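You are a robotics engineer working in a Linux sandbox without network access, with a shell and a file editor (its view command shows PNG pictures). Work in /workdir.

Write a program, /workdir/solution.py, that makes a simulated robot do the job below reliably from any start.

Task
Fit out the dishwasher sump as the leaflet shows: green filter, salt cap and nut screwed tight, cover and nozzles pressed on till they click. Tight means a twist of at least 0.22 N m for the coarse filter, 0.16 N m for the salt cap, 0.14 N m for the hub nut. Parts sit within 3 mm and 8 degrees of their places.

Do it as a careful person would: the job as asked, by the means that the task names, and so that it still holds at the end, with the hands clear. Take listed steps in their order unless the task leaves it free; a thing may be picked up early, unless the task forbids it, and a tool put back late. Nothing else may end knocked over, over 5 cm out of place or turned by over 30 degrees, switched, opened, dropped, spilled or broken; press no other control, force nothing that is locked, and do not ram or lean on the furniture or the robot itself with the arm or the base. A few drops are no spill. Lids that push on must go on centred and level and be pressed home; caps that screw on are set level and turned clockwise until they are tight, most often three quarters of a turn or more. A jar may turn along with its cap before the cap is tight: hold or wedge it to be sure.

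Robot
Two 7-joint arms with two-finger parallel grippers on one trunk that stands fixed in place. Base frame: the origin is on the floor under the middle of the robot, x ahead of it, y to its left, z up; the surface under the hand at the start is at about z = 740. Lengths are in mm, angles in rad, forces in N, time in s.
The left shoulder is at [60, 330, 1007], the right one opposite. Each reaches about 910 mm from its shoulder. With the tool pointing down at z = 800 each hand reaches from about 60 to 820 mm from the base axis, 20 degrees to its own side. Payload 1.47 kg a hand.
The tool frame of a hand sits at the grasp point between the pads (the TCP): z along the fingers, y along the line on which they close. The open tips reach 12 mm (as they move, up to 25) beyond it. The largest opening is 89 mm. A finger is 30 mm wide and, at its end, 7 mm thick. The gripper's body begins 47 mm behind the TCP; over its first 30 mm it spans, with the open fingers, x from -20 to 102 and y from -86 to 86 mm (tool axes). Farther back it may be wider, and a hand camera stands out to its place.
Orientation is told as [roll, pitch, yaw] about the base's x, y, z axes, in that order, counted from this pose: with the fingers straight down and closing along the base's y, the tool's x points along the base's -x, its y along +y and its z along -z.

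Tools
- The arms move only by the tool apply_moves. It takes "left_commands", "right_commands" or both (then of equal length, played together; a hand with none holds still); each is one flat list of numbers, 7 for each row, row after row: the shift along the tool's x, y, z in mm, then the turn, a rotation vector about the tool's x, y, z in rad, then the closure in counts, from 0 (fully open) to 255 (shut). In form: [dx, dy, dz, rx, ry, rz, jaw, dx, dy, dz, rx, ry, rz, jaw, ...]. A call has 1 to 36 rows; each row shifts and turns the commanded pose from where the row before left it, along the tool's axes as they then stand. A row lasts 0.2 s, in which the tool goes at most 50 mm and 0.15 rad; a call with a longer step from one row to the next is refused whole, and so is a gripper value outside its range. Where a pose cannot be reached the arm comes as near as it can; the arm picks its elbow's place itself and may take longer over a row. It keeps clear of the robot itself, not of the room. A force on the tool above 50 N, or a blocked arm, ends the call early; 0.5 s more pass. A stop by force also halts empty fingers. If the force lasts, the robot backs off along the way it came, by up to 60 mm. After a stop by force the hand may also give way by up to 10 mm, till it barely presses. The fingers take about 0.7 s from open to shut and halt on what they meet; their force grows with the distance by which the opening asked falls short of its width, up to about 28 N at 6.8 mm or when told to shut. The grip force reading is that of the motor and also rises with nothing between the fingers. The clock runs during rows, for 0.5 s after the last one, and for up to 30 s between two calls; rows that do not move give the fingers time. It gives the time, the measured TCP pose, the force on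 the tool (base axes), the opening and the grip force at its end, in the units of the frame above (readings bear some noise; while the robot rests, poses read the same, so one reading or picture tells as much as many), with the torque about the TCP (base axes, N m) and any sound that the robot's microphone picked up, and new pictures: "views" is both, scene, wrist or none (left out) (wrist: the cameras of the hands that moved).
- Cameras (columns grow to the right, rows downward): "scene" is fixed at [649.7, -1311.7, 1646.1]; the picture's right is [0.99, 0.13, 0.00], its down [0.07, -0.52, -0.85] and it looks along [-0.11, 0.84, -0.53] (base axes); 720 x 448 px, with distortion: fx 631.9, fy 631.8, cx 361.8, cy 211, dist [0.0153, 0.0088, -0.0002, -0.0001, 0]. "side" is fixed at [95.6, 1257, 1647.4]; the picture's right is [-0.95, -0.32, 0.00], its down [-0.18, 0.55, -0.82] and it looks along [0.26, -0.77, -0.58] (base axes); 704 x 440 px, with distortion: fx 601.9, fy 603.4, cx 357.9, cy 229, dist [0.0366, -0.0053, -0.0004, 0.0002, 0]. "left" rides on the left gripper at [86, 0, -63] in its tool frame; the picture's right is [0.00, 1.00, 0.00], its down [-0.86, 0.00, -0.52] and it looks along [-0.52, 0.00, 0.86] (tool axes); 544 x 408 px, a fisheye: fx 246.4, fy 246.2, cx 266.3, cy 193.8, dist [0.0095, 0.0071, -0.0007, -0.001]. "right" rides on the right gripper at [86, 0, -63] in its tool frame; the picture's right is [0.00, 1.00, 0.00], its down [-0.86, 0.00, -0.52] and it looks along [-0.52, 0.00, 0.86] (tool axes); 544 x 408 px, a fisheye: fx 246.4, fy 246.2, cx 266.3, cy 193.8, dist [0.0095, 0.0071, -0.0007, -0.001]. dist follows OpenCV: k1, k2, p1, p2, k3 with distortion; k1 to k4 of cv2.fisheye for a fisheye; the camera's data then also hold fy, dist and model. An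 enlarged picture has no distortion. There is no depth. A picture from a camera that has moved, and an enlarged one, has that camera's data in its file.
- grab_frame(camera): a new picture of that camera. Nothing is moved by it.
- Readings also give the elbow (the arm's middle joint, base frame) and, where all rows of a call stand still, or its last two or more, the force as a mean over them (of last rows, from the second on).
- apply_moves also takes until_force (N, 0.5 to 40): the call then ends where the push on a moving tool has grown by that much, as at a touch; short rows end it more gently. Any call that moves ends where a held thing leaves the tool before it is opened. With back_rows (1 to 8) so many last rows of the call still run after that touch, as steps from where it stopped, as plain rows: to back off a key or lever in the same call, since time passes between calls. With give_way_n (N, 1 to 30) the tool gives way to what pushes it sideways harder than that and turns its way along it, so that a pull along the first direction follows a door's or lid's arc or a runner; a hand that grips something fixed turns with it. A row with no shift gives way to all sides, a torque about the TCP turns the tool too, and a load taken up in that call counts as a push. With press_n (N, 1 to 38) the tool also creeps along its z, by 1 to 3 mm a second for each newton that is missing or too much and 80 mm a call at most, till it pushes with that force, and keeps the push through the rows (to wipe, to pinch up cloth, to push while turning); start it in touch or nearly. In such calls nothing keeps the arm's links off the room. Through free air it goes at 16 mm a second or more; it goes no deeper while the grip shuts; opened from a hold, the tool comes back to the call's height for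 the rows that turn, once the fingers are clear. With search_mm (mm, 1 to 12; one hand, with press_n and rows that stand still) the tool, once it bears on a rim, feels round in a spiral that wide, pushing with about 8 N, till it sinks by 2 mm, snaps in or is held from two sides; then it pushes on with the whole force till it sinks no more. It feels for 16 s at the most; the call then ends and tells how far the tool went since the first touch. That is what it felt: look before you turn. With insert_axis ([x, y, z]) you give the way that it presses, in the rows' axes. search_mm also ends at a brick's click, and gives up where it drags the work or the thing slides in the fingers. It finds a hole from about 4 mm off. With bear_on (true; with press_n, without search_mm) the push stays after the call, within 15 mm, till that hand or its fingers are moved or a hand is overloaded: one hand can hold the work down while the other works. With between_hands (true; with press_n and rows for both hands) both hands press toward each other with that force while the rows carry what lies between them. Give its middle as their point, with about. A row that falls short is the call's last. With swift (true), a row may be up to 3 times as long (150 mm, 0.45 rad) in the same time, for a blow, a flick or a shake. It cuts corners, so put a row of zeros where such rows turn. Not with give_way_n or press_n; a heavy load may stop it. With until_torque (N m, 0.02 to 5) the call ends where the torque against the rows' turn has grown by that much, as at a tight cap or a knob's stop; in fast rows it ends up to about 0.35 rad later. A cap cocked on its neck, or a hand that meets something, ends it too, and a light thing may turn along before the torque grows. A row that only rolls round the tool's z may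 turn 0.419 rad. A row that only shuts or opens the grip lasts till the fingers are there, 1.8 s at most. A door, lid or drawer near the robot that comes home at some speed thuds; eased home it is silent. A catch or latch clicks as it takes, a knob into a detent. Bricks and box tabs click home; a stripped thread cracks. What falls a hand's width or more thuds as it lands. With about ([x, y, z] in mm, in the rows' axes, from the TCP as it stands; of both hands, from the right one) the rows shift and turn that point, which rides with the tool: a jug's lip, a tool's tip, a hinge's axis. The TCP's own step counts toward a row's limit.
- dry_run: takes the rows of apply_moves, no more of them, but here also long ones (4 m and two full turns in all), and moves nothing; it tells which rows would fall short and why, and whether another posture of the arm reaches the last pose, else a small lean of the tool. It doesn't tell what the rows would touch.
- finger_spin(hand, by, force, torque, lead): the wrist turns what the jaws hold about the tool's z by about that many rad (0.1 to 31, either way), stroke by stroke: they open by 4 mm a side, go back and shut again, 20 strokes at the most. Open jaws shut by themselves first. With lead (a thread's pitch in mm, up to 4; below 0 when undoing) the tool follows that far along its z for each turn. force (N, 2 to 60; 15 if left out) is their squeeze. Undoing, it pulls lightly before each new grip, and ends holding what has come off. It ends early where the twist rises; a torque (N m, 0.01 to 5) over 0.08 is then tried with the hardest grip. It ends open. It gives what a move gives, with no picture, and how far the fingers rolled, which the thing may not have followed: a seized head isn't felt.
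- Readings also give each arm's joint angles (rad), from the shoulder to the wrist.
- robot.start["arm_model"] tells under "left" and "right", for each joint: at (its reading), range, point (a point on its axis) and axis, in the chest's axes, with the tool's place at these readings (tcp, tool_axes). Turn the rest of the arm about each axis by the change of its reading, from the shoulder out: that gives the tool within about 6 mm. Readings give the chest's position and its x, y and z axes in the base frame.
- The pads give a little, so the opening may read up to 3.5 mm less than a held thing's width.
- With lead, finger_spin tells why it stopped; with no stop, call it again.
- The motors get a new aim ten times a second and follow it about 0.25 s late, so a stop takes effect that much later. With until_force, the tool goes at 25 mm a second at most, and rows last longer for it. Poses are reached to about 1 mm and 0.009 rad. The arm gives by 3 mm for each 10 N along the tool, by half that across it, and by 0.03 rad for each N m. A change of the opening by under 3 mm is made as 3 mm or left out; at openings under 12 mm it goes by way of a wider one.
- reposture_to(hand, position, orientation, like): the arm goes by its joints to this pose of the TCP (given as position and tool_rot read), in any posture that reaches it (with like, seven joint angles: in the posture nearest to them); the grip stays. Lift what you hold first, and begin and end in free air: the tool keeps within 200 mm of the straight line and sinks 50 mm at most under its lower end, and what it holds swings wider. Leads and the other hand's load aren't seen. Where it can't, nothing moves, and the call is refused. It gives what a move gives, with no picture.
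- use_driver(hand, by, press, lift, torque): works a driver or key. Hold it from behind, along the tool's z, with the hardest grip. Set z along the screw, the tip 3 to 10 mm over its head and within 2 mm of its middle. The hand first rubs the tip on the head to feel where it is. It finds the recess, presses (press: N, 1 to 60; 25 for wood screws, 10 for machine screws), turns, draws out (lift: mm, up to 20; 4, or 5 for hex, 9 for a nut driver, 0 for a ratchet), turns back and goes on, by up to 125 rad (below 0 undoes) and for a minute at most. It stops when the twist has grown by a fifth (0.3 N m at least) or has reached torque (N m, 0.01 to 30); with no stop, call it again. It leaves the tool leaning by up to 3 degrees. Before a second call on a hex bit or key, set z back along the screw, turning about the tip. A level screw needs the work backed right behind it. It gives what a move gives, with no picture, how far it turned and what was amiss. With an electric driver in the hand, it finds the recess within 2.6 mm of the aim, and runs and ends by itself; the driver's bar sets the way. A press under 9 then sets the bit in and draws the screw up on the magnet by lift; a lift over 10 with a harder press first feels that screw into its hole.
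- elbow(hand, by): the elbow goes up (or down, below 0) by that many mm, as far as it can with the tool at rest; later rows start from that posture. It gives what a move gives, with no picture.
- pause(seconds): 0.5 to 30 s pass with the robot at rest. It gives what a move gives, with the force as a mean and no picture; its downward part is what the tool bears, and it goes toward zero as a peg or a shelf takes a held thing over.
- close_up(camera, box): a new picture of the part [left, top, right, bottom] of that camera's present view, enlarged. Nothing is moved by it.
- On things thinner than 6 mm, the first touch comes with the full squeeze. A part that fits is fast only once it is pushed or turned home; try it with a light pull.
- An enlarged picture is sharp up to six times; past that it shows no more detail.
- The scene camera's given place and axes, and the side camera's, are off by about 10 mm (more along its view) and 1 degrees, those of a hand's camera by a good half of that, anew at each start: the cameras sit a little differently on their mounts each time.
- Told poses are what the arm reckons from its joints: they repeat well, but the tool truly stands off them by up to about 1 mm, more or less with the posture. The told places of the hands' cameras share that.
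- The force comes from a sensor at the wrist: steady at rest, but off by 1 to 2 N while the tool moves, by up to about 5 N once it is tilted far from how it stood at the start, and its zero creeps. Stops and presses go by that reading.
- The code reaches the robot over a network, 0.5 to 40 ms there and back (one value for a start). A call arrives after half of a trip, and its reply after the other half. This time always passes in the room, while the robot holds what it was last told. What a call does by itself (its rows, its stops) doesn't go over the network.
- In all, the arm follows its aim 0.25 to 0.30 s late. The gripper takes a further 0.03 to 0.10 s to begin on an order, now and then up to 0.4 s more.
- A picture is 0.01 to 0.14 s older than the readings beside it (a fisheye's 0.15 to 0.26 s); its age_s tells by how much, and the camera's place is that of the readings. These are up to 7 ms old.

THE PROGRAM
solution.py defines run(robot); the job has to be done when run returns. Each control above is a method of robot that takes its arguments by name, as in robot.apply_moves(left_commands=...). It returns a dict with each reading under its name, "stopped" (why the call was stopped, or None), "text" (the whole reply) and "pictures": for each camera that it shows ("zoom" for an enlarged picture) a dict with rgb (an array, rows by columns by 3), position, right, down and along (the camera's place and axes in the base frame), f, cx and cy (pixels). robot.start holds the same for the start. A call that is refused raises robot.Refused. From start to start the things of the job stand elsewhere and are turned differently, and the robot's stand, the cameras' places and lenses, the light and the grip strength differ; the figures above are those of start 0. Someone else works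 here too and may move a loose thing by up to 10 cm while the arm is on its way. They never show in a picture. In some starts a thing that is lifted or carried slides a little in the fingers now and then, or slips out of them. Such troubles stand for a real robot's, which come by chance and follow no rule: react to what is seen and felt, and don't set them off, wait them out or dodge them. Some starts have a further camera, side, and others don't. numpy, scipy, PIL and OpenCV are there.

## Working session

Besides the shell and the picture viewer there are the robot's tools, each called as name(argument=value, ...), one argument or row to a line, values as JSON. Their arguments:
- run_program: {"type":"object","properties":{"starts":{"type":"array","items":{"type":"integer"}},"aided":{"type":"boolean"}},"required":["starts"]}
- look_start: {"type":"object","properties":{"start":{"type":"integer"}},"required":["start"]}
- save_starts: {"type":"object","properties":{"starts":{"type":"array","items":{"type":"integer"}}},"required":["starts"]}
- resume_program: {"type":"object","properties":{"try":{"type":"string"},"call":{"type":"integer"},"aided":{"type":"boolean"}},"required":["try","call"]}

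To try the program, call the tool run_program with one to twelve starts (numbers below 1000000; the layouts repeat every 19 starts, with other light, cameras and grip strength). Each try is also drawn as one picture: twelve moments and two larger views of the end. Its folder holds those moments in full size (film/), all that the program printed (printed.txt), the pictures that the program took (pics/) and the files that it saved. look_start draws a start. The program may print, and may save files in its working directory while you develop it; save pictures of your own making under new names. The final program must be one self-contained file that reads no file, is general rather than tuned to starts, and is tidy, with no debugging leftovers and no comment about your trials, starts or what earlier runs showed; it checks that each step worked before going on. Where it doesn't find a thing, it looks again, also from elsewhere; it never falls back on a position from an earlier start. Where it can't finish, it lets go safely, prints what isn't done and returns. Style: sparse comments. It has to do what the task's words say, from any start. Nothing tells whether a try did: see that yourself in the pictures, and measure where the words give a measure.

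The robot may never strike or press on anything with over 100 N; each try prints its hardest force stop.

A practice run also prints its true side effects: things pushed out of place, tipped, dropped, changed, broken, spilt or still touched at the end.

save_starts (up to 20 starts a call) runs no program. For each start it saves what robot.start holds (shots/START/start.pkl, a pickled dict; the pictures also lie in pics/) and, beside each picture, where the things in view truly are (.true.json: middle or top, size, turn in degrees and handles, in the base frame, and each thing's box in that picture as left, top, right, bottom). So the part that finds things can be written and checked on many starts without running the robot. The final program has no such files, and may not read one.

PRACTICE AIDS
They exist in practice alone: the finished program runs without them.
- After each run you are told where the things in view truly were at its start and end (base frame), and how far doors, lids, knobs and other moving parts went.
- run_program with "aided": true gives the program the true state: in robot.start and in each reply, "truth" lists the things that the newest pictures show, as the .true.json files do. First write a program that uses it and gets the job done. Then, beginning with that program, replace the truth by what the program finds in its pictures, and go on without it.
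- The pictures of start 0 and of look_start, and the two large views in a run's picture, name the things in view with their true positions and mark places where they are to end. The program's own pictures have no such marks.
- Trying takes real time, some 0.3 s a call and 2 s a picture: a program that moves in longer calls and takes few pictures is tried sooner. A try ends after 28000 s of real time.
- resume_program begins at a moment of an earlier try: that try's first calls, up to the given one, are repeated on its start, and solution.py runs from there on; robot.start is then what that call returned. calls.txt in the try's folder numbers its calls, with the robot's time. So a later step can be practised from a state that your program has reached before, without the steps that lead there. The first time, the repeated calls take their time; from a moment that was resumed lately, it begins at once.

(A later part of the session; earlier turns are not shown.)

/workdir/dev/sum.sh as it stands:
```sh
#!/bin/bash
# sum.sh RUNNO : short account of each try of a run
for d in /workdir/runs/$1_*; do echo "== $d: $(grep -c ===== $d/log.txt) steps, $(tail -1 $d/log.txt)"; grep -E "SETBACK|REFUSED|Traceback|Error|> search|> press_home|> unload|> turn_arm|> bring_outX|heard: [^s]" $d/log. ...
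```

run_program(
  starts=[51,52,53,54,55,56,57,58],
)

```text
start 51: the program ran to its end; ended at 2148 s after 1441 calls; force stops 0; side effects: none; picture: runs/046_start51/film.png
truly, at the start (base frame, mm): dishwasher sump middle [600.0, -16.0, 805.0], turned 14.0 degrees; pump impeller middle [465.0, 155.0, 750.0], turned 134.0 degrees; check valve middle [665.0, 307.0, 762.0], turned 123.0 degrees; sieve plate middle [754.0, 489.0, 759.0], turned 28.0 degrees; fine filter middle [604.0, 533.0, 774.0], turned 160.0 degrees; bearing ring middle [610.0, -305.0, 757.0], turned -90.0 degrees; spare spray arm middle [547.0, -459.0, 754.0], turned 166.0 degrees; pump cover middle [641.0, 179.0, 752.0], turned 52.0 degrees; coarse filter middle [613.0, 372.0, 778.0], turned -92.0 degrees; salt cap middle [482.0, 390.0, 757.0], turned -124.0 degrees; hub nut middle [697.0, -225.0, 756.0], turned 108.0 degrees; orange nozzle middle [623.0, -256.0, 757.0], turned -25.0 degrees; teal nozzle middle [483.0, -190.0, 757.0], turned -155.0 degrees; teal nozzle middle [519.0, -362.0, 757.0], turned 50.0 degrees; teal nozzle middle [637.0, -365.0, 757.0], turned 137.0 degrees; teal nozzle middle [428.0, 40.0, 749.0], turned 83.0 degrees
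truly, at the end (base frame, mm): dishwasher sump middle [600.0, -16.0, 805.0], turned 14.0 degrees; pump impeller middle [645.0, -48.0, 810.0], turned 102.0 degrees; check valve middle [700.0, -35.0, 804.0], turned 107.0 degrees; sieve plate middle [550.0, -42.0, 809.0], turned 14.0 degrees; fine filter middle [550.0, -42.0, 784.0], turned 86.0 degrees; bearing ring middle [586.0, 42.0, 842.0], turned -64.0 degrees; spare spray arm middle [586.0, 42.0, 853.0], turned -166.0 degrees; pump cover middle [646.0, -49.0, 813.0], turned 28.0 degrees; coarse filter middle [550.0, -42.0, 804.0], turned 13.0 degrees; salt cap middle [666.0, 57.0, 809.0], turned 55.0 degrees; hub nut middle [585.0, 42.0, 870.0], turned -39.0 degrees; orange nozzle middle [455.0, 9.0, 863.0], turned 146.0 degrees; teal nozzle middle [532.0, 29.0, 863.0], turned 124.0 degrees; teal nozzle middle [677.0, 66.0, 863.0], turned -134.0 degrees; teal nozzle middle [494.0, 19.0, 863.0], turned -109.0 degrees; teal nozzle middle [639.0, 56.0, 863.0], turned 82.0 degrees
Setback: the teal nozzle can't be fitted with this grip.
Setback: the teal nozzle can't be fitted with this grip.
Setback: the teal nozzle can't be fitted with this grip.
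Setback: the teal nozzle can't be fitted with this grip.
Setback: the teal nozzle can't be fitted with this grip.
Setback: the teal nozzle can't be fitted with this grip.
Setback: the teal nozzle can't be fitted with this grip.

start 52: the program ran to its end; ended at 1992 s after 1349 calls; force stops 0; side effects: none; picture: runs/046_start52/film.png
truly, at the start (base frame, mm): dishwasher sump middle [464.0, 68.0, 805.0], turned -123.0 degrees; pump impeller middle [352.0, 459.0, 758.0], turned 151.0 degrees; check valve middle [483.0, 282.0, 762.0], turned 68.0 degrees; sieve plate middle [648.0, 470.0, 760.0], turned -131.0 degrees; fine filter middle [481.0, 538.0, 776.0], turned 14.0 degrees; bearing ring middle [508.0, -260.0, 757.0], turned -89.0 degrees; spare spray arm middle [588.0, -392.0, 756.0], turned -5.0 degrees; pump cover middle [620.0, 308.0, 760.0], turned 134.0 degrees; coarse filter middle [451.0, 379.0, 778.0], turned -170.0 degrees; salt cap middle [363.0, 341.0, 757.0], turned -44.0 degrees; hub nut middle [620.0, -167.0, 756.0], turned -79.0 degrees; orange nozzle middle [312.0, -297.0, 749.0], turned -31.0 degrees; teal nozzle middle [474.0, -94.0, 749.0], turned 145.0 degrees; teal nozzle middle [400.0, -340.0, 757.0], turned -93.0 degrees; teal nozzle middle [496.0, -323.0, 757.0], turned -15.0 degrees; teal nozzle middle [467.0, -186.0, 757.0], turned 62.0 degrees
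truly, at the end (base frame, mm): dishwasher sump middle [464.0, 68.0, 805.0], turned -123.0 degrees; pump impeller middle [408.0, 61.0, 810.0], turned 92.0 degrees; check valve middle [378.0, 14.0, 804.0], turned 31.0 degrees; sieve plate middle [484.0, 121.0, 809.0], turned 57.0 degrees; fine filter middle [483.0, 122.0, 784.0], turned -110.0 degrees; bearing ring middle [514.0, 35.0, 842.0], turned -66.0 degrees; spare spray arm middle [514.0, 35.0, 853.0], turned 57.0 degrees; pump cover middle [408.0, 61.0, 813.0], turned 101.0 degrees; coarse filter middle [483.0, 121.0, 804.0], turned -124.0 degrees; salt cap middle [465.0, -30.0, 809.0], turned 117.0 degrees; hub nut middle [514.0, 35.0, 870.0], turned 123.0 degrees; orange nozzle middle [587.0, 149.0, 863.0], turned -94.0 degrees; teal nozzle middle [544.0, 82.0, 863.0], turned -42.0 degrees; teal nozzle middle [565.0, 115.0, 863.0], turned 77.0 degrees; teal nozzle middle [463.0, -44.0, 863.0], turned -11.0 degrees; teal nozzle middle [484.0, -11.0, 863.0], turned -68.0 degrees
Setback: the sieve plate slipped from the fingers.
Setback: the teal nozzle can't be fitted with this grip.

start 53: the program ran to its end; ended at 1865 s after 1278 calls; force stops 0; side effects: none; picture: runs/046_start53/film.png
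truly, at the start (base frame, mm): dishwasher sump middle [515.0, 110.0, 805.0], turned -90.0 degrees; pump impeller middle [718.0, 425.0, 750.0], turned 128.0 degrees; check valve middle [647.0, 166.0, 754.0], turned 161.0 degrees; sieve plate middle [520.0, 566.0, 756.0], turned -88.0 degrees; fine filter middle [316.0, 547.0, 774.0], turned 86.0 degrees; bearing ring middle [507.0, -197.0, 757.0], turned -88.0 degrees; spare spray arm middle [563.0, -365.0, 754.0], turned -137.0 degrees; pump cover middle [469.0, 310.0, 760.0], turned -81.0 degrees; coarse filter middle [478.0, 419.0, 778.0], turned -89.0 degrees; salt cap middle [564.0, 370.0, 757.0], turned 92.0 degrees; hub nut middle [335.0, -73.0, 753.0], turned 88.0 degrees; orange nozzle middle [558.0, -108.0, 757.0], turned -9.0 degrees; teal nozzle middle [512.0, -130.0, 757.0], turned -132.0 degrees; teal nozzle middle [365.0, 79.0, 749.0], turned -162.0 degrees; teal nozzle middle [327.0, -234.0, 749.0], turned -43.0 degrees; teal nozzle middle [387.0, 116.0, 749.0], turned 72.0 degrees
truly, at the end (base frame, mm): dishwasher sump middle [515.0, 110.0, 805.0], turned -90.0 degrees; pump impeller middle [473.0, 74.0, 810.0], turned 92.0 degrees; check valve middle [472.0, 19.0, 804.0], turned 152.0 degrees; sieve plate middle [502.0, 166.0, 809.0], turned -90.0 degrees; fine filter middle [502.0, 166.0, 784.0], turned 13.0 degrees; bearing ring middle [575.0, 110.0, 842.0], turned -59.0 degrees; spare spray arm middle [575.0, 110.0, 853.0], turned 90.0 degrees; pump cover middle [472.0, 74.0, 813.0], turned -114.0 degrees; coarse filter middle [502.0, 165.0, 804.0], turned 89.0 degrees; salt cap middle [570.0, 29.0, 809.0], turned -118.0 degrees; hub nut middle [575.0, 111.0, 870.0], turned -127.0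 degrees; orange nozzle middle [576.0, 245.0, 863.0], turned 39.0 degrees; teal nozzle middle [575.0, 165.0, 863.0], turned 174.0 degrees; teal nozzle middle [575.0, 15.0, 863.0], turned -100.0 degrees; teal nozzle middle [575.0, 205.0, 863.0], turned 91.0 degrees; teal nozzle middle [575.0, 55.0, 863.0], turned -135.0 degrees
Setback: the coarse filter is no longer where it was.

start 54: the program ran to its end; ended at 1711 s after 1209 calls; force stops 0; side effects: none; picture: runs/046_start54/film.png
truly, at the start (base frame, mm): dishwasher sump middle [589.0, -74.0, 805.0], turned -112.0 degrees; pump impeller middle [648.0, 227.0, 758.0], turned 93.0 degrees; check valve middle [738.0, 162.0, 754.0], turned -77.0 degrees; sieve plate middle [567.0, 407.0, 756.0], turned -161.0 degrees; fine filter middle [399.0, 411.0, 775.0], turned -85.0 degrees; bearing ring middle [576.0, -421.0, 757.0], turned -92.0 degrees; spare spray arm middle [563.0, -510.0, 756.0], turned -2.0 degrees; pump cover middle [409.0, 228.0, 760.0], turned -48.0 degrees; coarse filter middle [557.0, 247.0, 778.0], turned 64.0 degrees; salt cap middle [390.0, -62.0, 749.0], turned -41.0 degrees; hub nut middle [399.0, -417.0, 754.0], turned -78.0 degrees; orange nozzle middle [388.0, -380.0, 749.0], turned -115.0 degrees; teal nozzle middle [472.0, -257.0, 749.0], turned -112.0 degrees; teal nozzle middle [560.0, -261.0, 749.0], turned -160.0 degrees; teal nozzle middle [406.0, -181.0, 749.0], turned 84.0 degrees; teal nozzle middle [466.0, -587.0, 749.0], turned -41.0 degrees
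truly, at the end (base frame, mm): dishwasher sump middle [589.0, -74.0, 805.0], turned -112.0 degrees; pump impeller middle [535.0, -91.0, 810.0], turned 45.0 degrees; check valve middle [515.0, -143.0, 804.0], turned -103.0 degrees; sieve plate middle [598.0, -18.0, 809.0], turned -112.0 degrees; fine filter middle [598.0, -18.0, 784.0], turned 170.0 degrees; bearing ring middle [645.0, -96.0, 842.0], turned -57.0 degrees; spare spray arm middle [645.0, -96.0, 853.0], turned 68.0 degrees; pump cover middle [536.0, -91.0, 813.0], turned -72.0 degrees; coarse filter middle [597.0, -18.0, 804.0], turned 67.0 degrees; salt cap middle [609.0, -170.0, 809.0], turned 134.0 degrees; hub nut middle [645.0, -96.0, 870.0], turned -123.0 degrees; orange nozzle middle [594.0, -221.0, 863.0], turned -45.0 degrees; teal nozzle middle [666.0, -45.0, 863.0], turned 152.0 degrees; teal nozzle middle [609.0, -184.0, 863.0], turned -101.0 degrees; teal nozzle middle [624.0, -147.0, 863.0], turned 172.0 degrees; teal nozzle middle [681.0, -8.0, 863.0], turned -50.0 degrees

start 55: the simulator could not run this start; take another

start 56: the program did not end by itself; ended at 152 s after 107 calls; force stops 0; side effects: none; picture: runs/046_start56/film.png
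truly, at the start (base frame, mm): dishwasher sump middle [598.0, -8.0, 805.0], turned 89.0 degrees; pump impeller middle [418.0, 249.0, 758.0], turned -14.0 degrees; check valve middle [348.0, 118.0, 754.0], turned -82.0 degrees; sieve plate middle [620.0, 384.0, 760.0], turned -115.0 degrees; fine filter middle [466.0, 425.0, 775.0], turned -101.0 degrees; bearing ring middle [573.0, -346.0, 757.0], turned -90.0 degrees; spare spray arm middle [563.0, -436.0, 756.0], turned 0.0 degrees; pump cover middle [762.0, 201.0, 752.0], turned 154.0 degrees; coarse filter middle [492.0, 308.0, 778.0], turned 30.0 degrees; salt cap middle [426.0, 11.0, 749.0], turned 146.0 degrees; hub nut middle [522.0, -564.0, 748.0], turned -63.0 degrees; orange nozzle middle [692.0, -160.0, 749.0], turned -1.0 degrees; teal nozzle middle [379.0, -70.0, 749.0], turned -61.0 degrees; teal nozzle middle [499.0, -175.0, 749.0], turned 116.0 degrees; teal nozzle middle [529.0, -510.0, 749.0], turned -145.0 degrees; teal nozzle middle [636.0, -358.0, 757.0], turned -64.0 degrees
truly, at the end (base frame, mm): dishwasher sump middle [598.0, -8.0, 805.0], turned 89.0 degrees; pump impeller middle [418.0, 249.0, 758.0], turned -14.0 degrees; check valve middle [348.0, 118.0, 754.0], turned -82.0 degrees; sieve plate middle [620.0, 384.0, 760.0], turned -115.0 degrees; fine filter middle [466.0, 425.0, 775.0], turned -101.0 degrees; bearing ring middle [573.0, -346.0, 757.0], turned -90.0 degrees; spare spray arm middle [563.0, -436.0, 756.0], turned 0.0 degrees; pump cover middle [762.0, 201.0, 752.0], turned 154.0 degrees; coarse filter middle [492.0, 308.0, 778.0], turned 30.0 degrees; salt cap middle [426.0, 11.0, 749.0], turned 146.0 degrees; hub nut middle [522.0, -564.0, 748.0], turned -63.0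 degrees; orange nozzle middle [692.0, -160.0, 749.0], turned -1.0 degrees; teal nozzle middle [379.0, -70.0, 749.0], turned -61.0 degrees; teal nozzle middle [499.0, -175.0, 749.0], turned 116.0 degrees; teal nozzle middle [529.0, -510.0, 749.0], turned -145.0 degrees; teal nozzle middle [636.0, -358.0, 757.0], turned -64.0 degrees

start 57: the program ran to its end; ended at 1804 s after 1244 calls; force stops 0; side effects: none; picture: runs/046_start57/film.png
truly, at the start (base frame, mm): dishwasher sump middle [515.0, 110.0, 805.0], turned -90.0 degrees; pump impeller middle [676.0, 383.0, 758.0], turned 147.0 degrees; check valve middle [649.0, 221.0, 754.0], turned 51.0 degrees; sieve plate middle [626.0, 493.0, 764.0], turned -82.0 degrees; fine filter middle [508.0, 548.0, 778.0], turned -13.0 degrees; bearing ring middle [524.0, -235.0, 757.0], turned -94.0 degrees; spare spray arm middle [539.0, -348.0, 756.0], turned 16.0 degrees; pump cover middle [529.0, 288.0, 757.0], turned 19.0 degrees; coarse filter middle [499.0, 429.0, 778.0], turned -89.0 degrees; salt cap middle [351.0, 430.0, 756.0], turned 144.0 degrees; hub nut middle [650.0, -142.0, 756.0], turned -112.0 degrees; orange nozzle middle [352.0, -96.0, 749.0], turned 29.0 degrees; teal nozzle middle [444.0, -60.0, 749.0], turned 103.0 degrees; teal nozzle middle [526.0, -45.0, 749.0], turned -3.0 degrees; teal nozzle middle [498.0, -159.0, 757.0], turned -150.0 degrees; teal nozzle middle [378.0, -37.0, 749.0], turned 153.0 degrees
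truly, at the end (base frame, mm): dishwasher sump middle [515.0, 110.0, 805.0], turned -90.0 degrees; pump impeller middle [473.0, 74.0, 810.0], turned 108.0 degrees; check valve middle [473.0, 18.0, 804.0], turned 10.0 degrees; sieve plate middle [502.0, 165.0, 809.0], turned -90.0 degrees; fine filter middle [502.0, 165.0, 784.0], turned -61.0 degrees; bearing ring middle [575.0, 111.0, 842.0], turned -63.0 degrees; spare spray arm middle [575.0, 110.0, 853.0], turned 90.0 degrees; pump cover middle [472.0, 74.0, 813.0], turned 17.0 degrees; coarse filter middle [502.0, 165.0, 804.0], turned -91.0 degrees; salt cap middle [569.0, 28.0, 809.0], turned -92.0 degrees; hub nut middle [575.0, 110.0, 870.0], turned 90.0 degrees; orange nozzle middle [575.0, -25.0, 863.0], turned -102.0 degrees; teal nozzle middle [575.0, 55.0, 863.0], turned -160.0 degrees; teal nozzle middle [575.0, 205.0, 863.0], turned 169.0 degrees; teal nozzle middle [575.0, 15.0, 863.0], turned -120.0 degrees; teal nozzle middle [575.0, 165.0, 863.0], turned -172.0 degrees

start 58: the program ran to its end; ended at 1763 s after 1225 calls; force stops 0; side effects: none; picture: runs/046_start58/film.png
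truly, at the start (base frame, mm): dishwasher sump middle [488.0, 20.0, 805.0], turned -91.0 degrees; pump impeller middle [498.0, 473.0, 750.0], turned 22.0 degrees; check valve middle [316.0, 219.0, 754.0], turned -4.0 degrees; sieve plate middle [716.0, 309.0, 754.0], turned 23.0 degrees; fine filter middle [394.0, 247.0, 778.0], turned 5.0 degrees; bearing ring middle [510.0, -305.0, 757.0], turned -90.0 degrees; spare spray arm middle [529.0, -436.0, 756.0], turned 169.0 degrees; pump cover middle [589.0, 206.0, 760.0], turned 10.0 degrees; coarse filter middle [494.0, 294.0, 778.0], turned -87.0 degrees; salt cap middle [388.0, 395.0, 757.0], turned 161.0 degrees; hub nut middle [312.0, -202.0, 748.0], turned -100.0 degrees; orange nozzle middle [312.0, -133.0, 749.0], turned -83.0 degrees; teal nozzle middle [433.0, -150.0, 749.0], turned 131.0 degrees; teal nozzle middle [650.0, -90.0, 749.0], turned -58.0 degrees; teal nozzle middle [596.0, -200.0, 757.0], turned -145.0 degrees; teal nozzle middle [453.0, -190.0, 757.0], turned -99.0 degrees
truly, at the end (base frame, mm): dishwasher sump middle [489.0, 21.0, 805.0], turned -91.0 degrees; pump impeller middle [445.0, -14.0, 810.0], turned -31.0 degrees; check valve middle [443.0, -70.0, 804.0], turned -33.0 degrees; sieve plate middle [477.0, 76.0, 809.0], turned -91.0 degrees; fine filter middle [477.0, 75.0, 784.0], turned -15.0 degrees; bearing ring middle [549.0, 20.0, 842.0], turned -64.0 degrees; spare spray arm middle [549.0, 19.0, 853.0], turned -92.0 degrees; pump cover middle [445.0, -14.0, 813.0], turned -20.0 degrees; coarse filter middle [477.0, 76.0, 804.0], turned -92.0 degrees; salt cap middle [541.0, -63.0, 809.0], turned -59.0 degrees; hub nut middle [549.0, 19.0, 870.0], turned 111.0 degrees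; orange nozzle middle [554.0, 154.0, 863.0], turned 80.0 degrees; teal nozzle middle [551.0, 74.0, 863.0], turned 155.0 degrees; teal nozzle middle [552.0, 114.0, 863.0], turned 161.0 degrees; teal nozzle middle [546.0, -75.0, 863.0], turned -51.0 degrees; teal nozzle middle [547.0, -35.0, 863.0], turned -167.0 degrees
```

```bash
cd /workdir && dev/sum.sh 046 && cat runs/046_start56/printed.txt | tail -20; tail -5 runs/046_start56/log.txt | cut -c1-200; tail -5 runs/046_start56/calls.txt | cut -c1-200; ls runs/046_start56 | head -50; ls runs/046_start55 2>/dev/null
```

```text
== /workdir/runs/046_start51: 16 steps, 1441 2148.5 END cpu 247
1031 1542.2   ! SETBACK in plug the teal nozzle can't be fitted with this grip
1032 1544.1 > unload right
1059 1587.4   ! SETBACK in plug the teal nozzle can't be fitted with this grip
1060 1589.3 > unload right
1418 2105.1 > turn_arm  0.012
== /workdir/runs/046_start52: 16 steps, 1349 1991.8 END cpu 252
 394  584.4   ! SETBACK in pick the sieve plate slipped from the fingers
 402  597.8 > search sieve plate
 866 1293.7 > search teal nozzle
 919 1386.8   ! SETBACK in plug the teal nozzle can't be fitted with this grip
 920 1388.8 > unload right
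1326 1953.8 > turn_arm  0.012
== /workdir/runs/046_start53: 16 steps, 1278 1864.8 END cpu 238
 549  814.3   ! SETBACK in pick the coarse filter is no longer where it was
 563  840.8 > search coarse filter
1255 1825.8 > turn_arm  0.012
== /workdir/runs/046_start54: 16 steps, 1209 1711.3 END cpu 234
1186 1670.0 > turn_arm  0.012
== /workdir/runs/046_start55: 0 steps,  107  155.8 > find_fixture  board with rails
== /workdir/runs/046_start56: 0 steps,  107  152.3 > find_fixture  board with collars
== /workdir/runs/046_start57: 16 steps, 1244 1804.5 END cpu 227
1218 1758.9 > turn_arm  0.012
== /workdir/runs/046_start58: 16 steps, 1225 1762.9 END cpu 231
1199 1718.3 > turn_arm  0.012
 102  146.7       . r repos 0  [566.9 -20.2 988.7] F [-0.7 -0.3 -0.7] Tz -0.01 w 88.9 
 105  151.2       . r repos 0  [ 546.5 -116.3  948. ] F [-0.6  0.2 -0.5] Tz -0.02 w 88.9 
 107  152.3     fit#3 calibrate sump v [24, 25, 26, 27, 28, 29] score 0.88 [586.32  -7.15 739.69] tilt 0.0>125 yaw 89.3 moved [-0.09  1.43 -0.31] [-0.01 -0.01  0.  ]
 107  152.3     fit#4 calibrate sump v [24, 25, 26, 27, 28, 29] score 0.65 [586.53  -7.2  739.65] tilt 0.1>132 yaw 89.3 moved [ 0.14  0.03 -0.04] [-0.05 -0.05 -0.09]
 107  152.3 > find_fixture  board with collars
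103 147.8 s pause
104 147.8 s close_up
105 151.2 s reposture_to
106 152.3 s pause
107 152.3 s close_up
calls.txt
film
film.png
log.txt
pics
printed.txt
solution.py
v000.jpg
v001.jpg
v002.jpg
v003.jpg
v004.jpg
v005.jpg
v006.jpg
v007.jpg
v008.jpg
v009.jpg
v010.jpg
v011.jpg
v012.jpg
v013.jpg
v014.jpg
v015.jpg
v016.jpg
v017.jpg
v018.jpg
v019.jpg
v020.jpg
v021.jpg
v022.jpg
v023.jpg
v024.jpg
v025.jpg
v026.jpg
v027.jpg
v028.jpg
v029.jpg
log.txt
pics
printed.txt
solution.py
v000.jpg
v001.jpg
v002.jpg
v003.jpg
v004.jpg
v005.jpg
v006.jpg
v007.jpg
v008.jpg
v009.jpg
v010.jpg
v011.jpg
v012.jpg
v013.jpg
v014.jpg
v015.jpg
v016.jpg
v017.jpg
v018.jpg
v019.jpg
v020.jpg
v021.jpg
v022.jpg
v023.jpg
v024.jpg
v025.jpg
v026.jpg
v027.jpg
v028.jpg
v029.jpg
```

```bash
cd /workdir && free -m; cat /sys/fs/cgroup/memory.max /sys/fs/cgroup/memory.peak /sys/fs/cgroup/memory.events 2>/dev/null; df -h /workdir /tmp | cat; for s in 51 52 53 54 55 56 57 58; do echo $s $(stat -c '%y' runs/046_start$s/v000.jpg runs/046_start$s/v029.jpg runs/046_start$s/log.txt runs/046_start$s/printed.txt | cut -c12-19); done; tail -3 runs/046_start55/log.txt | cut -c1-200; cat runs/046_start55/printed.txt; cat src/c2_spot.py
```

```text
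               total        used        free      shared  buff/cache   available
Mem:            3984         374        3249          13         595        3609
Swap:              0           0           0
Filesystem      Size  Used Avail Use% Mounted on
/dev/vda        252G  4.7G   77G   6% /
/dev/vda        252G  4.7G   77G   6% /
51 19:31:50 19:33:29 20:18:46 20:14:19
52 19:31:51 19:33:29 20:17:30 20:09:51
53 19:31:50 19:33:24 20:16:27 20:02:40
54 19:32:10 19:33:51 20:15:21 19:32:02
55 19:31:50 19:33:29 19:33:49 19:31:43
56 19:32:07 19:33:49 19:33:52 19:32:01
57 19:32:09 19:33:52 20:16:04 19:32:03
58 19:32:09 19:33:50 20:15:47 19:32:03
 107  155.8     fit#6 spot board with collars v [4, 7, 3] score 0.93 [566.72 252.76 737.44] tilt 0.7>172 yaw 2.3 moved [ 0.62  0.78 -2.56] [-0.1  -0.7   0.64]
 107  155.8 < find_fixture [ 563.89 -362.64  740.  ] tilt 0.0>0 yaw 2.1 cpu 6.8
 107  155.8 > find_fixture  board with rails


# ---------------------------------------------------------------- finding things

CORNER, EXTENT, CELL = np.array([120, -800]), np.array([880, 1600]), 2


class Atlas:
    """Top views of the table, put together from many pictures."""

    def __init__(self, views):
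        self.views, self.layers = views, []
        self.xs, self.ys = (np.arange(low, low + size, CELL) for low, size in zip(CORNER, EXTENT))
        for view in views:
            rgb = cv2.GaussianBlur(view.rgb.astype(np.float32), (0, 0), 1.0)
            pixels = np.stack(np.meshgrid(*(np.arange(4, n, 8) for n in view.size)), -1)
            flat = pixels.reshape(-1, 2)
            weight = np.maximum(-view.rays(flat)[:, 2], 0) ** 6 * view.shows(view.at_height(flat, TABLE))
            weight = cv2.resize(weight.reshape(pixels.shape[:2]), rgb.shape[1::-1])
            weight *= np.interp(np.median(rgb, axis=2), [240, 252], [1, 0.1])
            self.layers.append((16 * np.sqrt(rgb + 8), weight.astype(np.float32), view.shares))

    def table(self):
        """The cells of the table's top, whose ends are taken from its front half."""
        mint = ndimage.binary_opening(self.level("mint", TABLE)[0] > 0.5, iterations=8)
        rows, table = np.flatnonzero(mint.sum(1) > 60), np.zeros_like(mint)
        if len(rows):
            columns = np.flatnonzero(mint[rows[0]:rows[0] + 175].sum(0) > 12)
            table[rows[0]:rows[-1], columns[0]:columns[-1]] = True
        return table

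    def level(self, colour, z):
        """For each cell at the height z: how surely it has this colour, and its edge as (cos, sin) of twice its angle."""
        size = (len(self.ys), len(self.xs))
        sums, weights = np.zeros((3, *size[::-1]), np.float32), 0.003
        for view, (tones, weight, shares) in zip(self.views, self.layers):
            plane = np.c_[CELL * Y, CELL * X, [self.xs[0], self.ys[0], z] - view.camera.p]
            warp = np.array([[view.f, 0, view.centre[0]], [0, view.f, view.centre[1]], [0, 0, 1]]) @ view.camera.R.T @ plane
            tones, weight, share = (cv2.warpPerspective(layer, warp, size, flags=cv2.INTER_LINEAR | cv2.WARP_INVERSE_MAP)
                                    for layer in (tones, weight, shares.get(colour, shares["mint"])))
            ahead = warp[2, 0] * np.arange(size[0]) + warp[2, 1] * np.arange(size[1])[:, None] + warp[2, 2] > 0
            weight = cv2.erode(weight, None) * ahead
            gx, gy = cv2.Sobel(tones, -1, 0, 1) / 8, cv2.Sobel(tones, -1, 1, 0) / 8
            xx, yy, xy = (gx * gx).sum(2), (gy * gy).sum(2), (gx * gy).sum(2)
            if colour == "print":
                share = (1 - share) * (0.6 + (xx + yy) / (xx + yy + 30))
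            sums += weight * np.array([share, (xx - yy) / (xx + yy + 30), 2 * xy / (xx + yy + 30)])
            weights = weights + weight
        return sums / weights

    def places(self, kind, floor, allowed, count):
        """Where colour and edges are most like the kind seen from above: (likeness, x, y, yaw)."""
        shape = Shape(kind.shape.solids, kind.shape.rims, step=1)
        rest = resting(shape, kind.tilts[0], 0, 0, 0, 0)
        span = CELL * np.arange(-int(shape.radius / CELL) - 6, int(shape.radius / CELL) + 7)
        relief = shape.relief(rest, span, span)
        height, body = np.median(relief[relief > 0]), relief > 0
        fringe = ndimage.binary_dilation(body, iterations=4) & ~ndimage.binary_dilation(body)
        points, tangents = shape.edges(rest.local(1e4 * Z + X))
        points, tangents = rest(points), tangents @ rest.R.T
        kept = np.abs(points[:, 2] - height) < 10
        if kind is LEAFLET:
            fringe[span > -30], kept = False, kept & (points[:, 0] < -49)
        doubled = 2 * np.arctan2(tangents[kept, 0], -tangents[kept, 1])
        kernels = [body / body.sum() - fringe / fringe.sum()] + [
            np.histogram2d(*points[kept, :2].T, 2 * [np.r_[span, span[-1] + CELL] - CELL / 2], weights=part)[0] / kept.sum()
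            for part in (np.cos(doubled), np.sin(doubled))]
        share, cos, sin = self.level(kind.colour, floor + height)
        yaws = np.arange(-0.8, 0.8, 0.03) if kind is LEAFLET else np.arange(0, np.pi, min(0.1, 6 / shape.radius))
        yaws, likeness = yaws if shape.radius > 60 else [0.0], []
        for yaw in yaws:
            spin = cv2.getRotationMatrix2D(((len(span) - 1) / 2,) * 2, np.degrees(yaw), 1)
            blob, u, v = (cv2.warpAffine(kernel.astype(np.float32), spin, kernel.shape) for kernel in kernels)
            c, s = np.cos(2 * yaw), np.sin(2 * yaw)
            likeness.append(cv2.filter2D(share, -1, blob) + cv2.filter2D(cos, -1, c * u - s * v)
                            + cv2.filter2D(sin, -1, s * u + c * v))
        best, found = np.max(likeness, 0), []
        best[~allowed] = -1
        for _ in range(count):
            i, j = np.unravel_index(best.argmax(), best.shape)
            found.append((float(best[i, j]), self.xs[i], self.ys[j], yaws[np.argmax([each[i, j] for each in likeness])]))
            best[np.hypot(self.xs[:, None] - self.xs[i], self.ys - self.ys[j]) < 0.8 * shape.radius] = -1
        return found


def resting(shape, tilt, yaw, x, y, floor):
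    """The pose in which a shape leans toward yaw by tilt, with its middle over (x, y) and its foot on the floor."""
    R = turn(yaw * Z) @ turn(tilt * Y)
    return Pose([*([x, y] - (R @ shape.centre)[:2]), floor - min(0, (shape.points @ R[2]).min())], R)


def rest_poses(kind, x, y, yaw, floor, tilts):
    """First guesses for a thing at this place: level or propped on an edge, and in its other ways of lying."""
    if kind in FIXTURES:
        return [resting(kind.shape, 0, yaw + half, x, y, floor) for half in (0, np.pi)[:1 if kind is LEAFLET else 2]]
    spins = [yaw] if kind.shape.radius > 60 else np.arange(0, TAU / kind.folds - 0.1, 0.36) if kind.folds else [0.0]
    prop, poses = min(0.3, 6 / kind.shape.radius), []
    for tilt in tilts:
        for lean, way in ([(tilt, way) for way in np.arange(10) * TAU / 10] if 0 < tilt < 3 else
                          [(tilt, 0)] + [(tilt + prop, way) for way in np.arange(4) * TAU / 4]):
            poses += [resting(kind.shape, lean, way, x, y, floor).spun(spin - way * bool(kind.folds)) for spin in spins]
    return poses


def best_fit(kind, poses, views, known, finest):
    """Fits from each first guess roughly, and from the best of them finely: (pose, score)."""
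    def scored(pose, views, spreads):
        pose, agreement = fit(kind.shape, pose, views, spreads, known)
        overlap = np.mean([view.overlap(kind, pose) for view in views]) if kind in STEPS else 1
        return pose, agreement * min(1, overlap / 0.22) + 0.5 * overlap

    spreads = (10, 8, 6, 5, 4, 3, 2, 1.5) if kind is SUMP else (4, 3, 2, 1.5)
    rough = sorted((scored(pose, views[:2], spreads) for pose in poses), key=lambda each: -each[1])
    return max((scored(pose, views, np.geomspace(2, finest, 7)) for pose, _ in rough[:3]), key=lambda each: each[1])


def facing(views, point, count):
    """The views that show the point from most nearly above."""
    views = [view for view in views if view.shows(point[None])[0]]
    return sorted(views, key=lambda view: unit(point - view.camera.p)[2])[:count]
```

```bash
cd /workdir && cat dev/hook.py; cat src/c_vision.py
```

```text
# ---- development logging (not part of the final program)
import pickle, sys, os, time, json, traceback
np.set_printoptions(precision=2, suppress=True, linewidth=220)
KINDS = {k.name: k for k in FIXTURES + STEPS}
SHAPE_NAME = {id(k.shape): k.name for k in FIXTURES + STEPS}; SHAPE_NAME[id(SOCKET)] = 'socket'
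DEV = dict(calls=0, pics=0, views=[], fits=[], t0=time.process_time(), rd={})
def log(*a):
    with open('log.txt', 'a') as f: print('%4d %6.1f' % (DEV['calls'], DEV['rd'].get('time', 0)), *a, file=f)
def ps(p): return '%s tilt %.1f>%.0f yaw %.1f' % (p.p, np.degrees(angle(p.axis, Z)), np.degrees(bearing(p.axis)), np.degrees(p.yaw))
def raw(p): return p.p.copy(), p.R.copy()
class Proxy:
    def __init__(s, robot): s.r = robot; s.start = robot.start; s.Refused = robot.Refused
    def __getattr__(s, name):
        def f(**kw):
            DEV['calls'] += 1
            try: r = getattr(s.r, name)(**kw)
            except s.r.Refused as e:
                log('   REFUSED', name, e, np.array(DEV['rd'].get(str(kw.get('hand')) + '_joint angles', 0)), np.array(kw.get('like', 0)), np.array(kw.get('position', 0))); raise
            if name == 'close_up': return r
            DEV['rd'] = r
            side = kw.get('hand') or ('left' if 'left_commands' in kw else 'right' if 'right_commands' in kw else None)
            extra = [l for l in r['text'].split('\n') if not l.startswith(('time', 'head pan', 'left_', 'right_', 'chest', 'left joints', 'right joints'))]
            if side:
                opt = {k: (round(v, 2) if isinstance(v, float) else v) for k, v in kw.items() if k in ('until_force', 'until_torque', 'press_n', 'search_mm')}
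                log('      .', side[0], name[:5], len(kw.get(side + '_commands', [])) // 7, opt or '', np.array(r[side + '_position']), 'F', np.array(r[side + '_ft_force']),
                    'Tz', r[side + '_torque'][2], 'w', r[side + '_gripper_width'], ' / '.join(extra)[:200])
            elif extra: log('      .', name, ' / '.join(extra)[:200])
            return r
        return f
_look = Hand.look
def _look2(self, centre, radius, blinds=()):
    v = _look(self, centre, radius, blinds); v.n = len(DEV['views'])
    cv2.imwrite('v%03d.jpg' % v.n, v.rgb[:, :, ::-1], [cv2.IMWRITE_JPEG_QUALITY, 97, cv2.IMWRITE_JPEG_SAMPLING_FACTOR, cv2.IMWRITE_JPEG_SAMPLING_FACTOR_444])
    DEV['views'].append(dict(side=self.side, f=v.f, centre=v.centre, tool=raw(v.tool), mount=raw(self.lens.mount), told=raw(self.lens.told), width=self.width, call=DEV['calls'],
                             by=[f.name for f in traceback.extract_stack()[-6:-1]], blinds=[(SHAPE_NAME[id(s)], raw(p)) for s, p in blinds]))
    return v
Hand.look = _look2
def note_fit(by, name, start, pose, score, views):
    DEV['fits'].append(dict(by=by, name=name, start=raw(start), pose=raw(pose), score=score, views=[v.n for v in views], call=DEV['calls']))
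    c = KINDS[name].shape.centre if name in KINDS else 0 * Z
    log('    fit#%d' % (len(DEV['fits']) - 1), by, name, 'v', [v.n for v in views], 'score %.2f' % score, ps(pose), 'moved', pose(c) - start(c), np.degrees(turn_of(pose.R @ start.R.T)))
_fit = fit
def fit(shape, pose, views, *a, **k):
    r = _fit(shape, pose, views, *a, **k); by = sys._getframe(1).f_code.co_name
    if by in ('<genexpr>', '<listcomp>'): by = sys._getframe(2).f_code.co_name
    if by not in ('scored',) and (by != 'sight_arm' or r[1] > 0.3): note_fit(by, SHAPE_NAME[id(shape)], pose, r[0], r[1], views)
    return r
_best_fit = best_fit
def best_fit(kind, poses, views, *a):
    r = _best_fit(kind, poses, views, *a); note_fit(sys._getframe(1).f_code.co_name, kind.name, poses[0], r[0], r[1], views); return r
def show(x):
    if isinstance(x, Thing): return x.kind.name
    if isinstance(x, Hand): return x.side
    if isinstance(x, Kind): return x.name
    if isinstance(x, Pose): return ps(x)
    if isinstance(x, Stance): return '<%s cost %.1f %s w %.0f+%.0f q %s>' % (x.hand and x.hand.side, x.cost, ps(Pose(x.tool.p, x.tool.R @ DOWN.T)), x.width, x.gape, x.joints)
    if isinstance(x, tuple): return ' '.join(show(y) for y in x)
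    if isinstance(x, (bool, np.bool_, float)) or x is None: return str(x)
    return ''
def trace(name):
    f = getattr(Job, name)
    def g(self, *a, **k):
        log('>', name, show(a)); t = time.process_time()
        try: r = f(self, *a, **k)
        except Setback as e:
            log('  ! SETBACK in', name, e); raise
        if r is not None or time.process_time() - t > 3: log('<', name, show(r), 'cpu %.1f' % (time.process_time() - t))
        return r
    setattr(Job, name, g)
for _n in 'survey find_fixture find_parts calibrate study search settings detour pick put_down insert plug inspect screw turn_arm dislodge bring_out withdraw regain press_home unload'.split(): trace(_n)
_sink = Hand.sink
def _sink2(self, seat, force, *a):
    c = self.clicks; _sink(self, seat, force, *a); log('    sink', force, 'N: at %+.1f' % (self.pose.p[2] - seat), 'felt', self.felt, 'CLICK' * (self.clicks > c))
Hand.sink = _sink2
def dump(job):
    T = job.things
    state = dict(call=DEV['calls'], table=job.table, room=job.room, things=[(t.kind.name, raw(t.place), T.index(t.base) if t.base else None, t.lost) for t in T], fast=[t.fast for t in T],
                 hands=[(raw(h.lens.told), raw(h.lens.mount), h.offset, h.jaw) for h in job.hands])
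    DEV.setdefault('states', []).append(state)
    flush()
def flush():
    pickle.dump({k: DEV.get(k) for k in ('views', 'fits', 'states', 'start')}, open('dev.pkl', 'wb'))
_do = Job.do
def _do2(self, kind):
    dump(self); log('=====', kind.name, 'cpu %.0f' % (time.process_time() - DEV['t0']))
    if len(DEV['states']) > CONFIG.get('steps', 99): raise Setback('dev stop')
    _do(self, kind)
Job.do = _do2
CONFIG = json.load(open('/workdir/dev/config.json'))
_run = run
def run(robot):
    robot = Proxy(robot)
    if 'resume' in CONFIG and robot.start.get('time', 0) > 1:
        old = pickle.load(open('/workdir/runs/%s/dev.pkl' % CONFIG['resume'][0], 'rb'))
        state = [s for s in old['states'] if s['call'] == CONFIG['resume'][1]][0]
        now = robot.start; robot.start = old['start']; DEV['calls'] = state['call']
        init = Job.__init__
        def init2(self, robot):
            init(self, robot); self.hands[0].readings.update(now); self.table = state['table']; self.room = state['room']; self.unknown = TABLE
            self.things = [Thing(KINDS[n], Pose(*p)) for n, p, _, _ in state['things']]
            for t, (_, _, b, lost) in zip(self.things, state['things']): t.base, t.lost = None if b is None else self.things[b], lost
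            for t, f in zip(self.things, state['fast']): t.fast = f
            for h, (told, mount, offset, jaw) in zip(self.hands, state['hands']):
                h.lens.told, h.lens.mount, h.offset, h.jaw = Pose(*told), Pose(*mount), offset, jaw; h.aim = h.pose
            self.skip = sum(t.base is not None for t in self.things)
        Job.__init__ = init2; Job.get_bearings = lambda self: None
        def do3(self, kind):
            self.skip -= 1
            if self.skip < 0: _do2(self, kind)
        Job.do = do3
    DEV['start'] = robot.start
    try: _run(robot)
    except Exception:
        log(traceback.format_exc()); print(traceback.format_exc()[-1500:])
    finally:
        flush(); log('END cpu %.0f' % (time.process_time() - DEV['t0']))


# ---------------------------------------------------------------- fitting shapes to pictures

# ln(green / red), ln(green / blue) and their spread
COLOURS = {"red": (-0.9, 0.3, 0.22), "orange": (-0.5, 0.65, 0.14), "yellow": (-0.11, 0.68, 0.12),
           "wood": (-0.1, 0.29, 0.1), "grey": (-0.02, 0.03, 0.06), "mint": (0.12, 0.16, 0.06),
           "green": (0.43, 0.22, 0.12), "teal": (0.75, 0.05, 0.14), "blue": (0.45, -0.35, 0.16)}

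# search widths of a fine fit in mm; the agreement of a thing that is seen; the scores of a likely and of a sure find
FINE, SEEN, LIKELY, SURE = (1.5, 1, 0.7, 0.5, 0.4, 0.3, 0.3), 0.28, 0.56, 0.9


def colour_shares(rgb):
    """How surely each pixel has each colour, once the cast that shows on the table is taken out."""
    tones = np.log(cv2.GaussianBlur(rgb.astype(np.float32), (0, 0), 1.0) + 8)
    a, b = tones[..., 1] - tones[..., 0], tones[..., 1] - tones[..., 2]
    table = (a + b > 0.2) & (np.abs(a - b - 0.03) < 0.25)
    cast = float(np.median((a - b)[table])) / 2 + 0.02 if table.mean() > 0.1 else 0
    odds = {name: (1 + ((a - cast - p) ** 2 + (b + cast - q) ** 2) / (2 * s) ** 2) ** -4 for name, (p, q, s) in COLOURS.items()}
    total = sum(odds.values())
    return {name: odd / total for name, odd in odds.items()}


class View:
    """An enlarged hand-camera picture; `blinds` are the (shape, pose) of things that may stand in its way."""

    def __init__(self, picture, tool, lens, blinds):
        self.tool, self.lens, self.blinds = tool, lens, blinds
        self.f, self.centre = picture["f"], np.array([picture["cx"], picture["cy"]])
        self.rgb = np.ascontiguousarray(picture["rgb"])
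        self.size = np.array(self.rgb.shape[1::-1])
        self.blurred = {}

    @property
    def camera(self):
        return self.tool @ self.lens.mount

    def shares(self):
        return colour_shares(self.rgb)

    def project(self, points):
        q = self.camera.local(points)
        return self.f * q[..., :2] / np.maximum(q[..., 2:], 1.0) + self.centre

    def rays(self, pixels):
        q = (np.asarray(pixels, float) - self.centre) / self.f
        return unit(np.concatenate([q, np.ones_like(q[..., :1])], -1) @ self.camera.R.T)

    def at_height(self, pixels, z):
        rays, eye = self.rays(pixels), self.camera.p
        return eye + rays * (z - eye[2]) / np.minimum(rays[..., 2:], -1e-3)

    def shows(self, points):
        pixels = self.project(points)
        seen = (pixels > 4).all(1) & (pixels < self.size - 5).all(1)
        for shape, pose in self.blinds:
            if seen.any():
                seen[seen] = ~shape.hides(pose.local(points[seen]), pose.local(self.camera.p))
        return seen

    def edges(self, shape, pose):
        points, tangents = shape.edges(pose.local(self.camera.p))
        seen = self.shows(pose(points))
        return points[seen], tangents[seen]

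    def overlap(self, kind, pose):
        """How well the kind's outline covers the pixels of its colour round about, from 0 to 1."""
        centre, eye = pose(kind.shape.centre), self.camera.p
        span = np.linspace(-1, 1, 22) * (kind.shape.radius + 4)
        points = centre + np.array(list(itertools.product(span, span, [0]))) @ swing(Z, centre - eye).T
        points = points[self.shows(points)]
        if len(points) < 30:
            return 0.0
        inside = np.isfinite(kind.shape.first_hit(pose.local(eye), unit(points - eye) @ pose.R))
        share = self.shares[kind.colour][tuple(np.rint(self.project(points)).astype(int).T[::-1])]
        return float((share * inside).sum() / (np.maximum(share, inside).sum() + 1))

    def sample(self, pixels, stride):
        if stride not in self.blurred:
            tones = 16 * np.sqrt(self.rgb.astype(np.float32) + 8)
            self.blurred[stride] = cv2.GaussianBlur(tones, (0, 0), 0.75 * stride)
        return cv2.remap(self.blurred[stride], pixels.astype(np.float32), None, cv2.INTER_LINEAR,
                         borderMode=cv2.BORDER_REPLICATE)

    def match(self, points, tangents, spread):
        """For each edge point: the way to the likeliest edge in the picture, in mm, and how sure that is."""
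        camera = self.camera
        q, t = camera.local(points), tangents @ camera.R
        flat = q[:, :2] / q[:, 2:]
        along = unit(t[:, :2] - flat * t[:, 2:])
        across = along[:, ::-1] * [1, -1]
        slope = np.c_[across, -(across * flat).sum(1)] * self.f / q[:, 2:]
        scale = np.linalg.norm(slope, axis=1)
        span = 2.5 * spread * scale.mean()
        stride = 1 if span < 14 else 2 if span < 36 else 4
        steps = np.arange(-int(max(4, span / stride)) - 2, int(max(4, span / stride)) + 3) * stride
        line = (self.f * flat + self.centre)[:, None] + steps[:, None] * across[:, None]
        profile = sum(self.sample(line + k * stride * along[:, None], stride) for k in (-2, 0, 2)) / 3
        rise = np.linalg.norm(profile[:, 2:] - profile[:, :-2], axis=2) / 2
        before, here, after = rise[:, :-2], rise[:, 1:-1], rise[:, 2:]
        finer = np.clip(0.5 * (before - after) / np.minimum(before - 2 * here + after, -1e-6), -0.5, 0.5)
        offsets = (steps[2:-2] + stride * finer) / scale[:, None]
        belief = ((here >= before) & (here > after)) * here ** 2 / (here ** 2 + 16) * np.exp(-(offsets / spread) ** 2 / 2)
        best = np.arange(len(points)), belief.argmax(1)
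        return offsets[best], belief[best], (slope / scale[:, None]) @ camera.R.T


def doubt(shift, twist, axes=np.eye(3)):
    """The information in a pose that is known to within these mm and rad along the given axes."""
    both = np.kron(np.eye(2), axes)
    return both @ np.diag(1 / np.r_[np.broadcast_to(shift, 3), np.broadcast_to(twist, 3)] ** 2) @ both.T


def fit(shape, pose, views, spreads, known=None, guess=None, lens=None):
    """Moves a shape onto its edges in the views, and with `lens` the camera's mount too: (pose, agreement)."""
    known, guess = doubt(30, 0.6) if known is None else known, guess or pose
    drawn, agreement = None, 0.0
    for spread in spreads:
        centre = pose(shape.centre)
        if drawn is None or norm(centre - drawn(shape.centre)) > 3 or norm(turn_of(pose.R @ drawn.R.T)) > 0.04:
            drawn, edges = pose, [view.edges(shape, pose) for view in views]
        H, b = np.eye(12), np.zeros(12)
        H[:6, :6] = known
        b[:6] = known @ np.r_[guess(shape.centre) - centre, turn_of(guess.R @ pose.R.T)]
        if lens:
            back = lens.mount.inv() @ lens.told
            H[6:, 6:] = doubt(6, 0.012)
            b[6:] = H[6:, 6:] @ np.r_[back.p, turn_of(back.R)]
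        beliefs = []
        for view, (points, tangents) in zip(views, edges):
            if len(points) < 8:
                continue
            points = pose(points)
            offsets, belief, normals = view.match(points, tangents @ pose.R.T, spread)
            J = np.c_[normals, np.cross(points - centre, normals), np.zeros((len(points), 6))]
            if lens:
                inner = normals @ view.camera.R
                J[:, 6:] = -np.c_[inner, np.cross(view.camera.local(points), inner)]
            weights = belief * min(1, 60 / len(points)) / (0.4 * spread) ** 2
            H += J.T @ (J * weights[:, None])
            b += J.T @ (weights * offsets)
            beliefs.append(belief)
        if not beliefs:
            return pose, 0.0
        step = np.linalg.solve(H, b)
        pose = pose.turned(turn(step[3:6]), centre) + step[:3]
        if lens:
            lens.mount = lens.mount @ Pose(step[6:9], turn(step[9:]))
        agreement = float(np.concatenate(beliefs).mean())
    return pose, agreement
```

```bash
cd /workdir && dmesg 2>/dev/null | grep -iE "oom|killed" | tail -5; python3 -c "
from PIL import Image
import glob
print(set(Image.open(f).size for f in glob.glob('runs/046_start56/v*.jpg')))"; cat dev/st.py; cat py
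```

```text
{(544, 544)}
from ov import *
np.set_printoptions(precision=1,suppress=True,linewidth=200)
def job(name,k=-1):
    r=Run(name); s=r.states[k]
    class Rb: start=r.start
    J=g['Job'](Rb); J.table=s['table']; J.room=s.get('room',740); J.unknown=740
    J.things=[g['Thing'](KINDS[n],Pose(*p)) for n,p,_,_ in s['things']]
    for t,(_,_,b,lost) in zip(J.things,s['things']): t.base,t.lost=None if b is None else J.things[b],lost
    for h,(told,mount,offset,jaw) in zip(J.hands,s['hands']): h.lens.mount=Pose(*mount)
    return r,J
def topview(J,out,stances=(),box=(150,950,-700,700),scale=1):
    t=J.terrain().plain; im=cv2.applyColorMap(np.clip((t-735)*1.7,0,255).astype(np.uint8),cv2.COLORMAP_TURBO)
    for s in stances:
        for P in np.concatenate(s.nets()): im[int(P[0]-120),int(P[1]+800)]=255
    im=im[box[0]-120:box[1]-120,box[2]+800:box[3]+800][::-1,::-1]
    cv2.imwrite(out,cv2.resize(im,None,fx=scale,fy=scale,interpolation=cv2.INTER_NEAREST))
globals().update({k:v for k,v in g.items() if not k.startswith('__') and k not in ('run',)})
def layout(n):
    st,table,things=pickle.load(open('/workdir/dev/lay%d.pkl'%n,'rb'))
    class Rb: start=st
    J=Job(Rb); J.table=table; J.unknown=740; J.things=[Thing(KINDS[k],Pose(p,R)) for k,p,R in things]
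    return J
#!/bin/bash
PYTHONPATH=$PYTHONPATH:/workdir/dev:/workdir OMP_NUM_THREADS=1 OPENBLAS_NUM_THREADS=1 exec python3 "$@"
```

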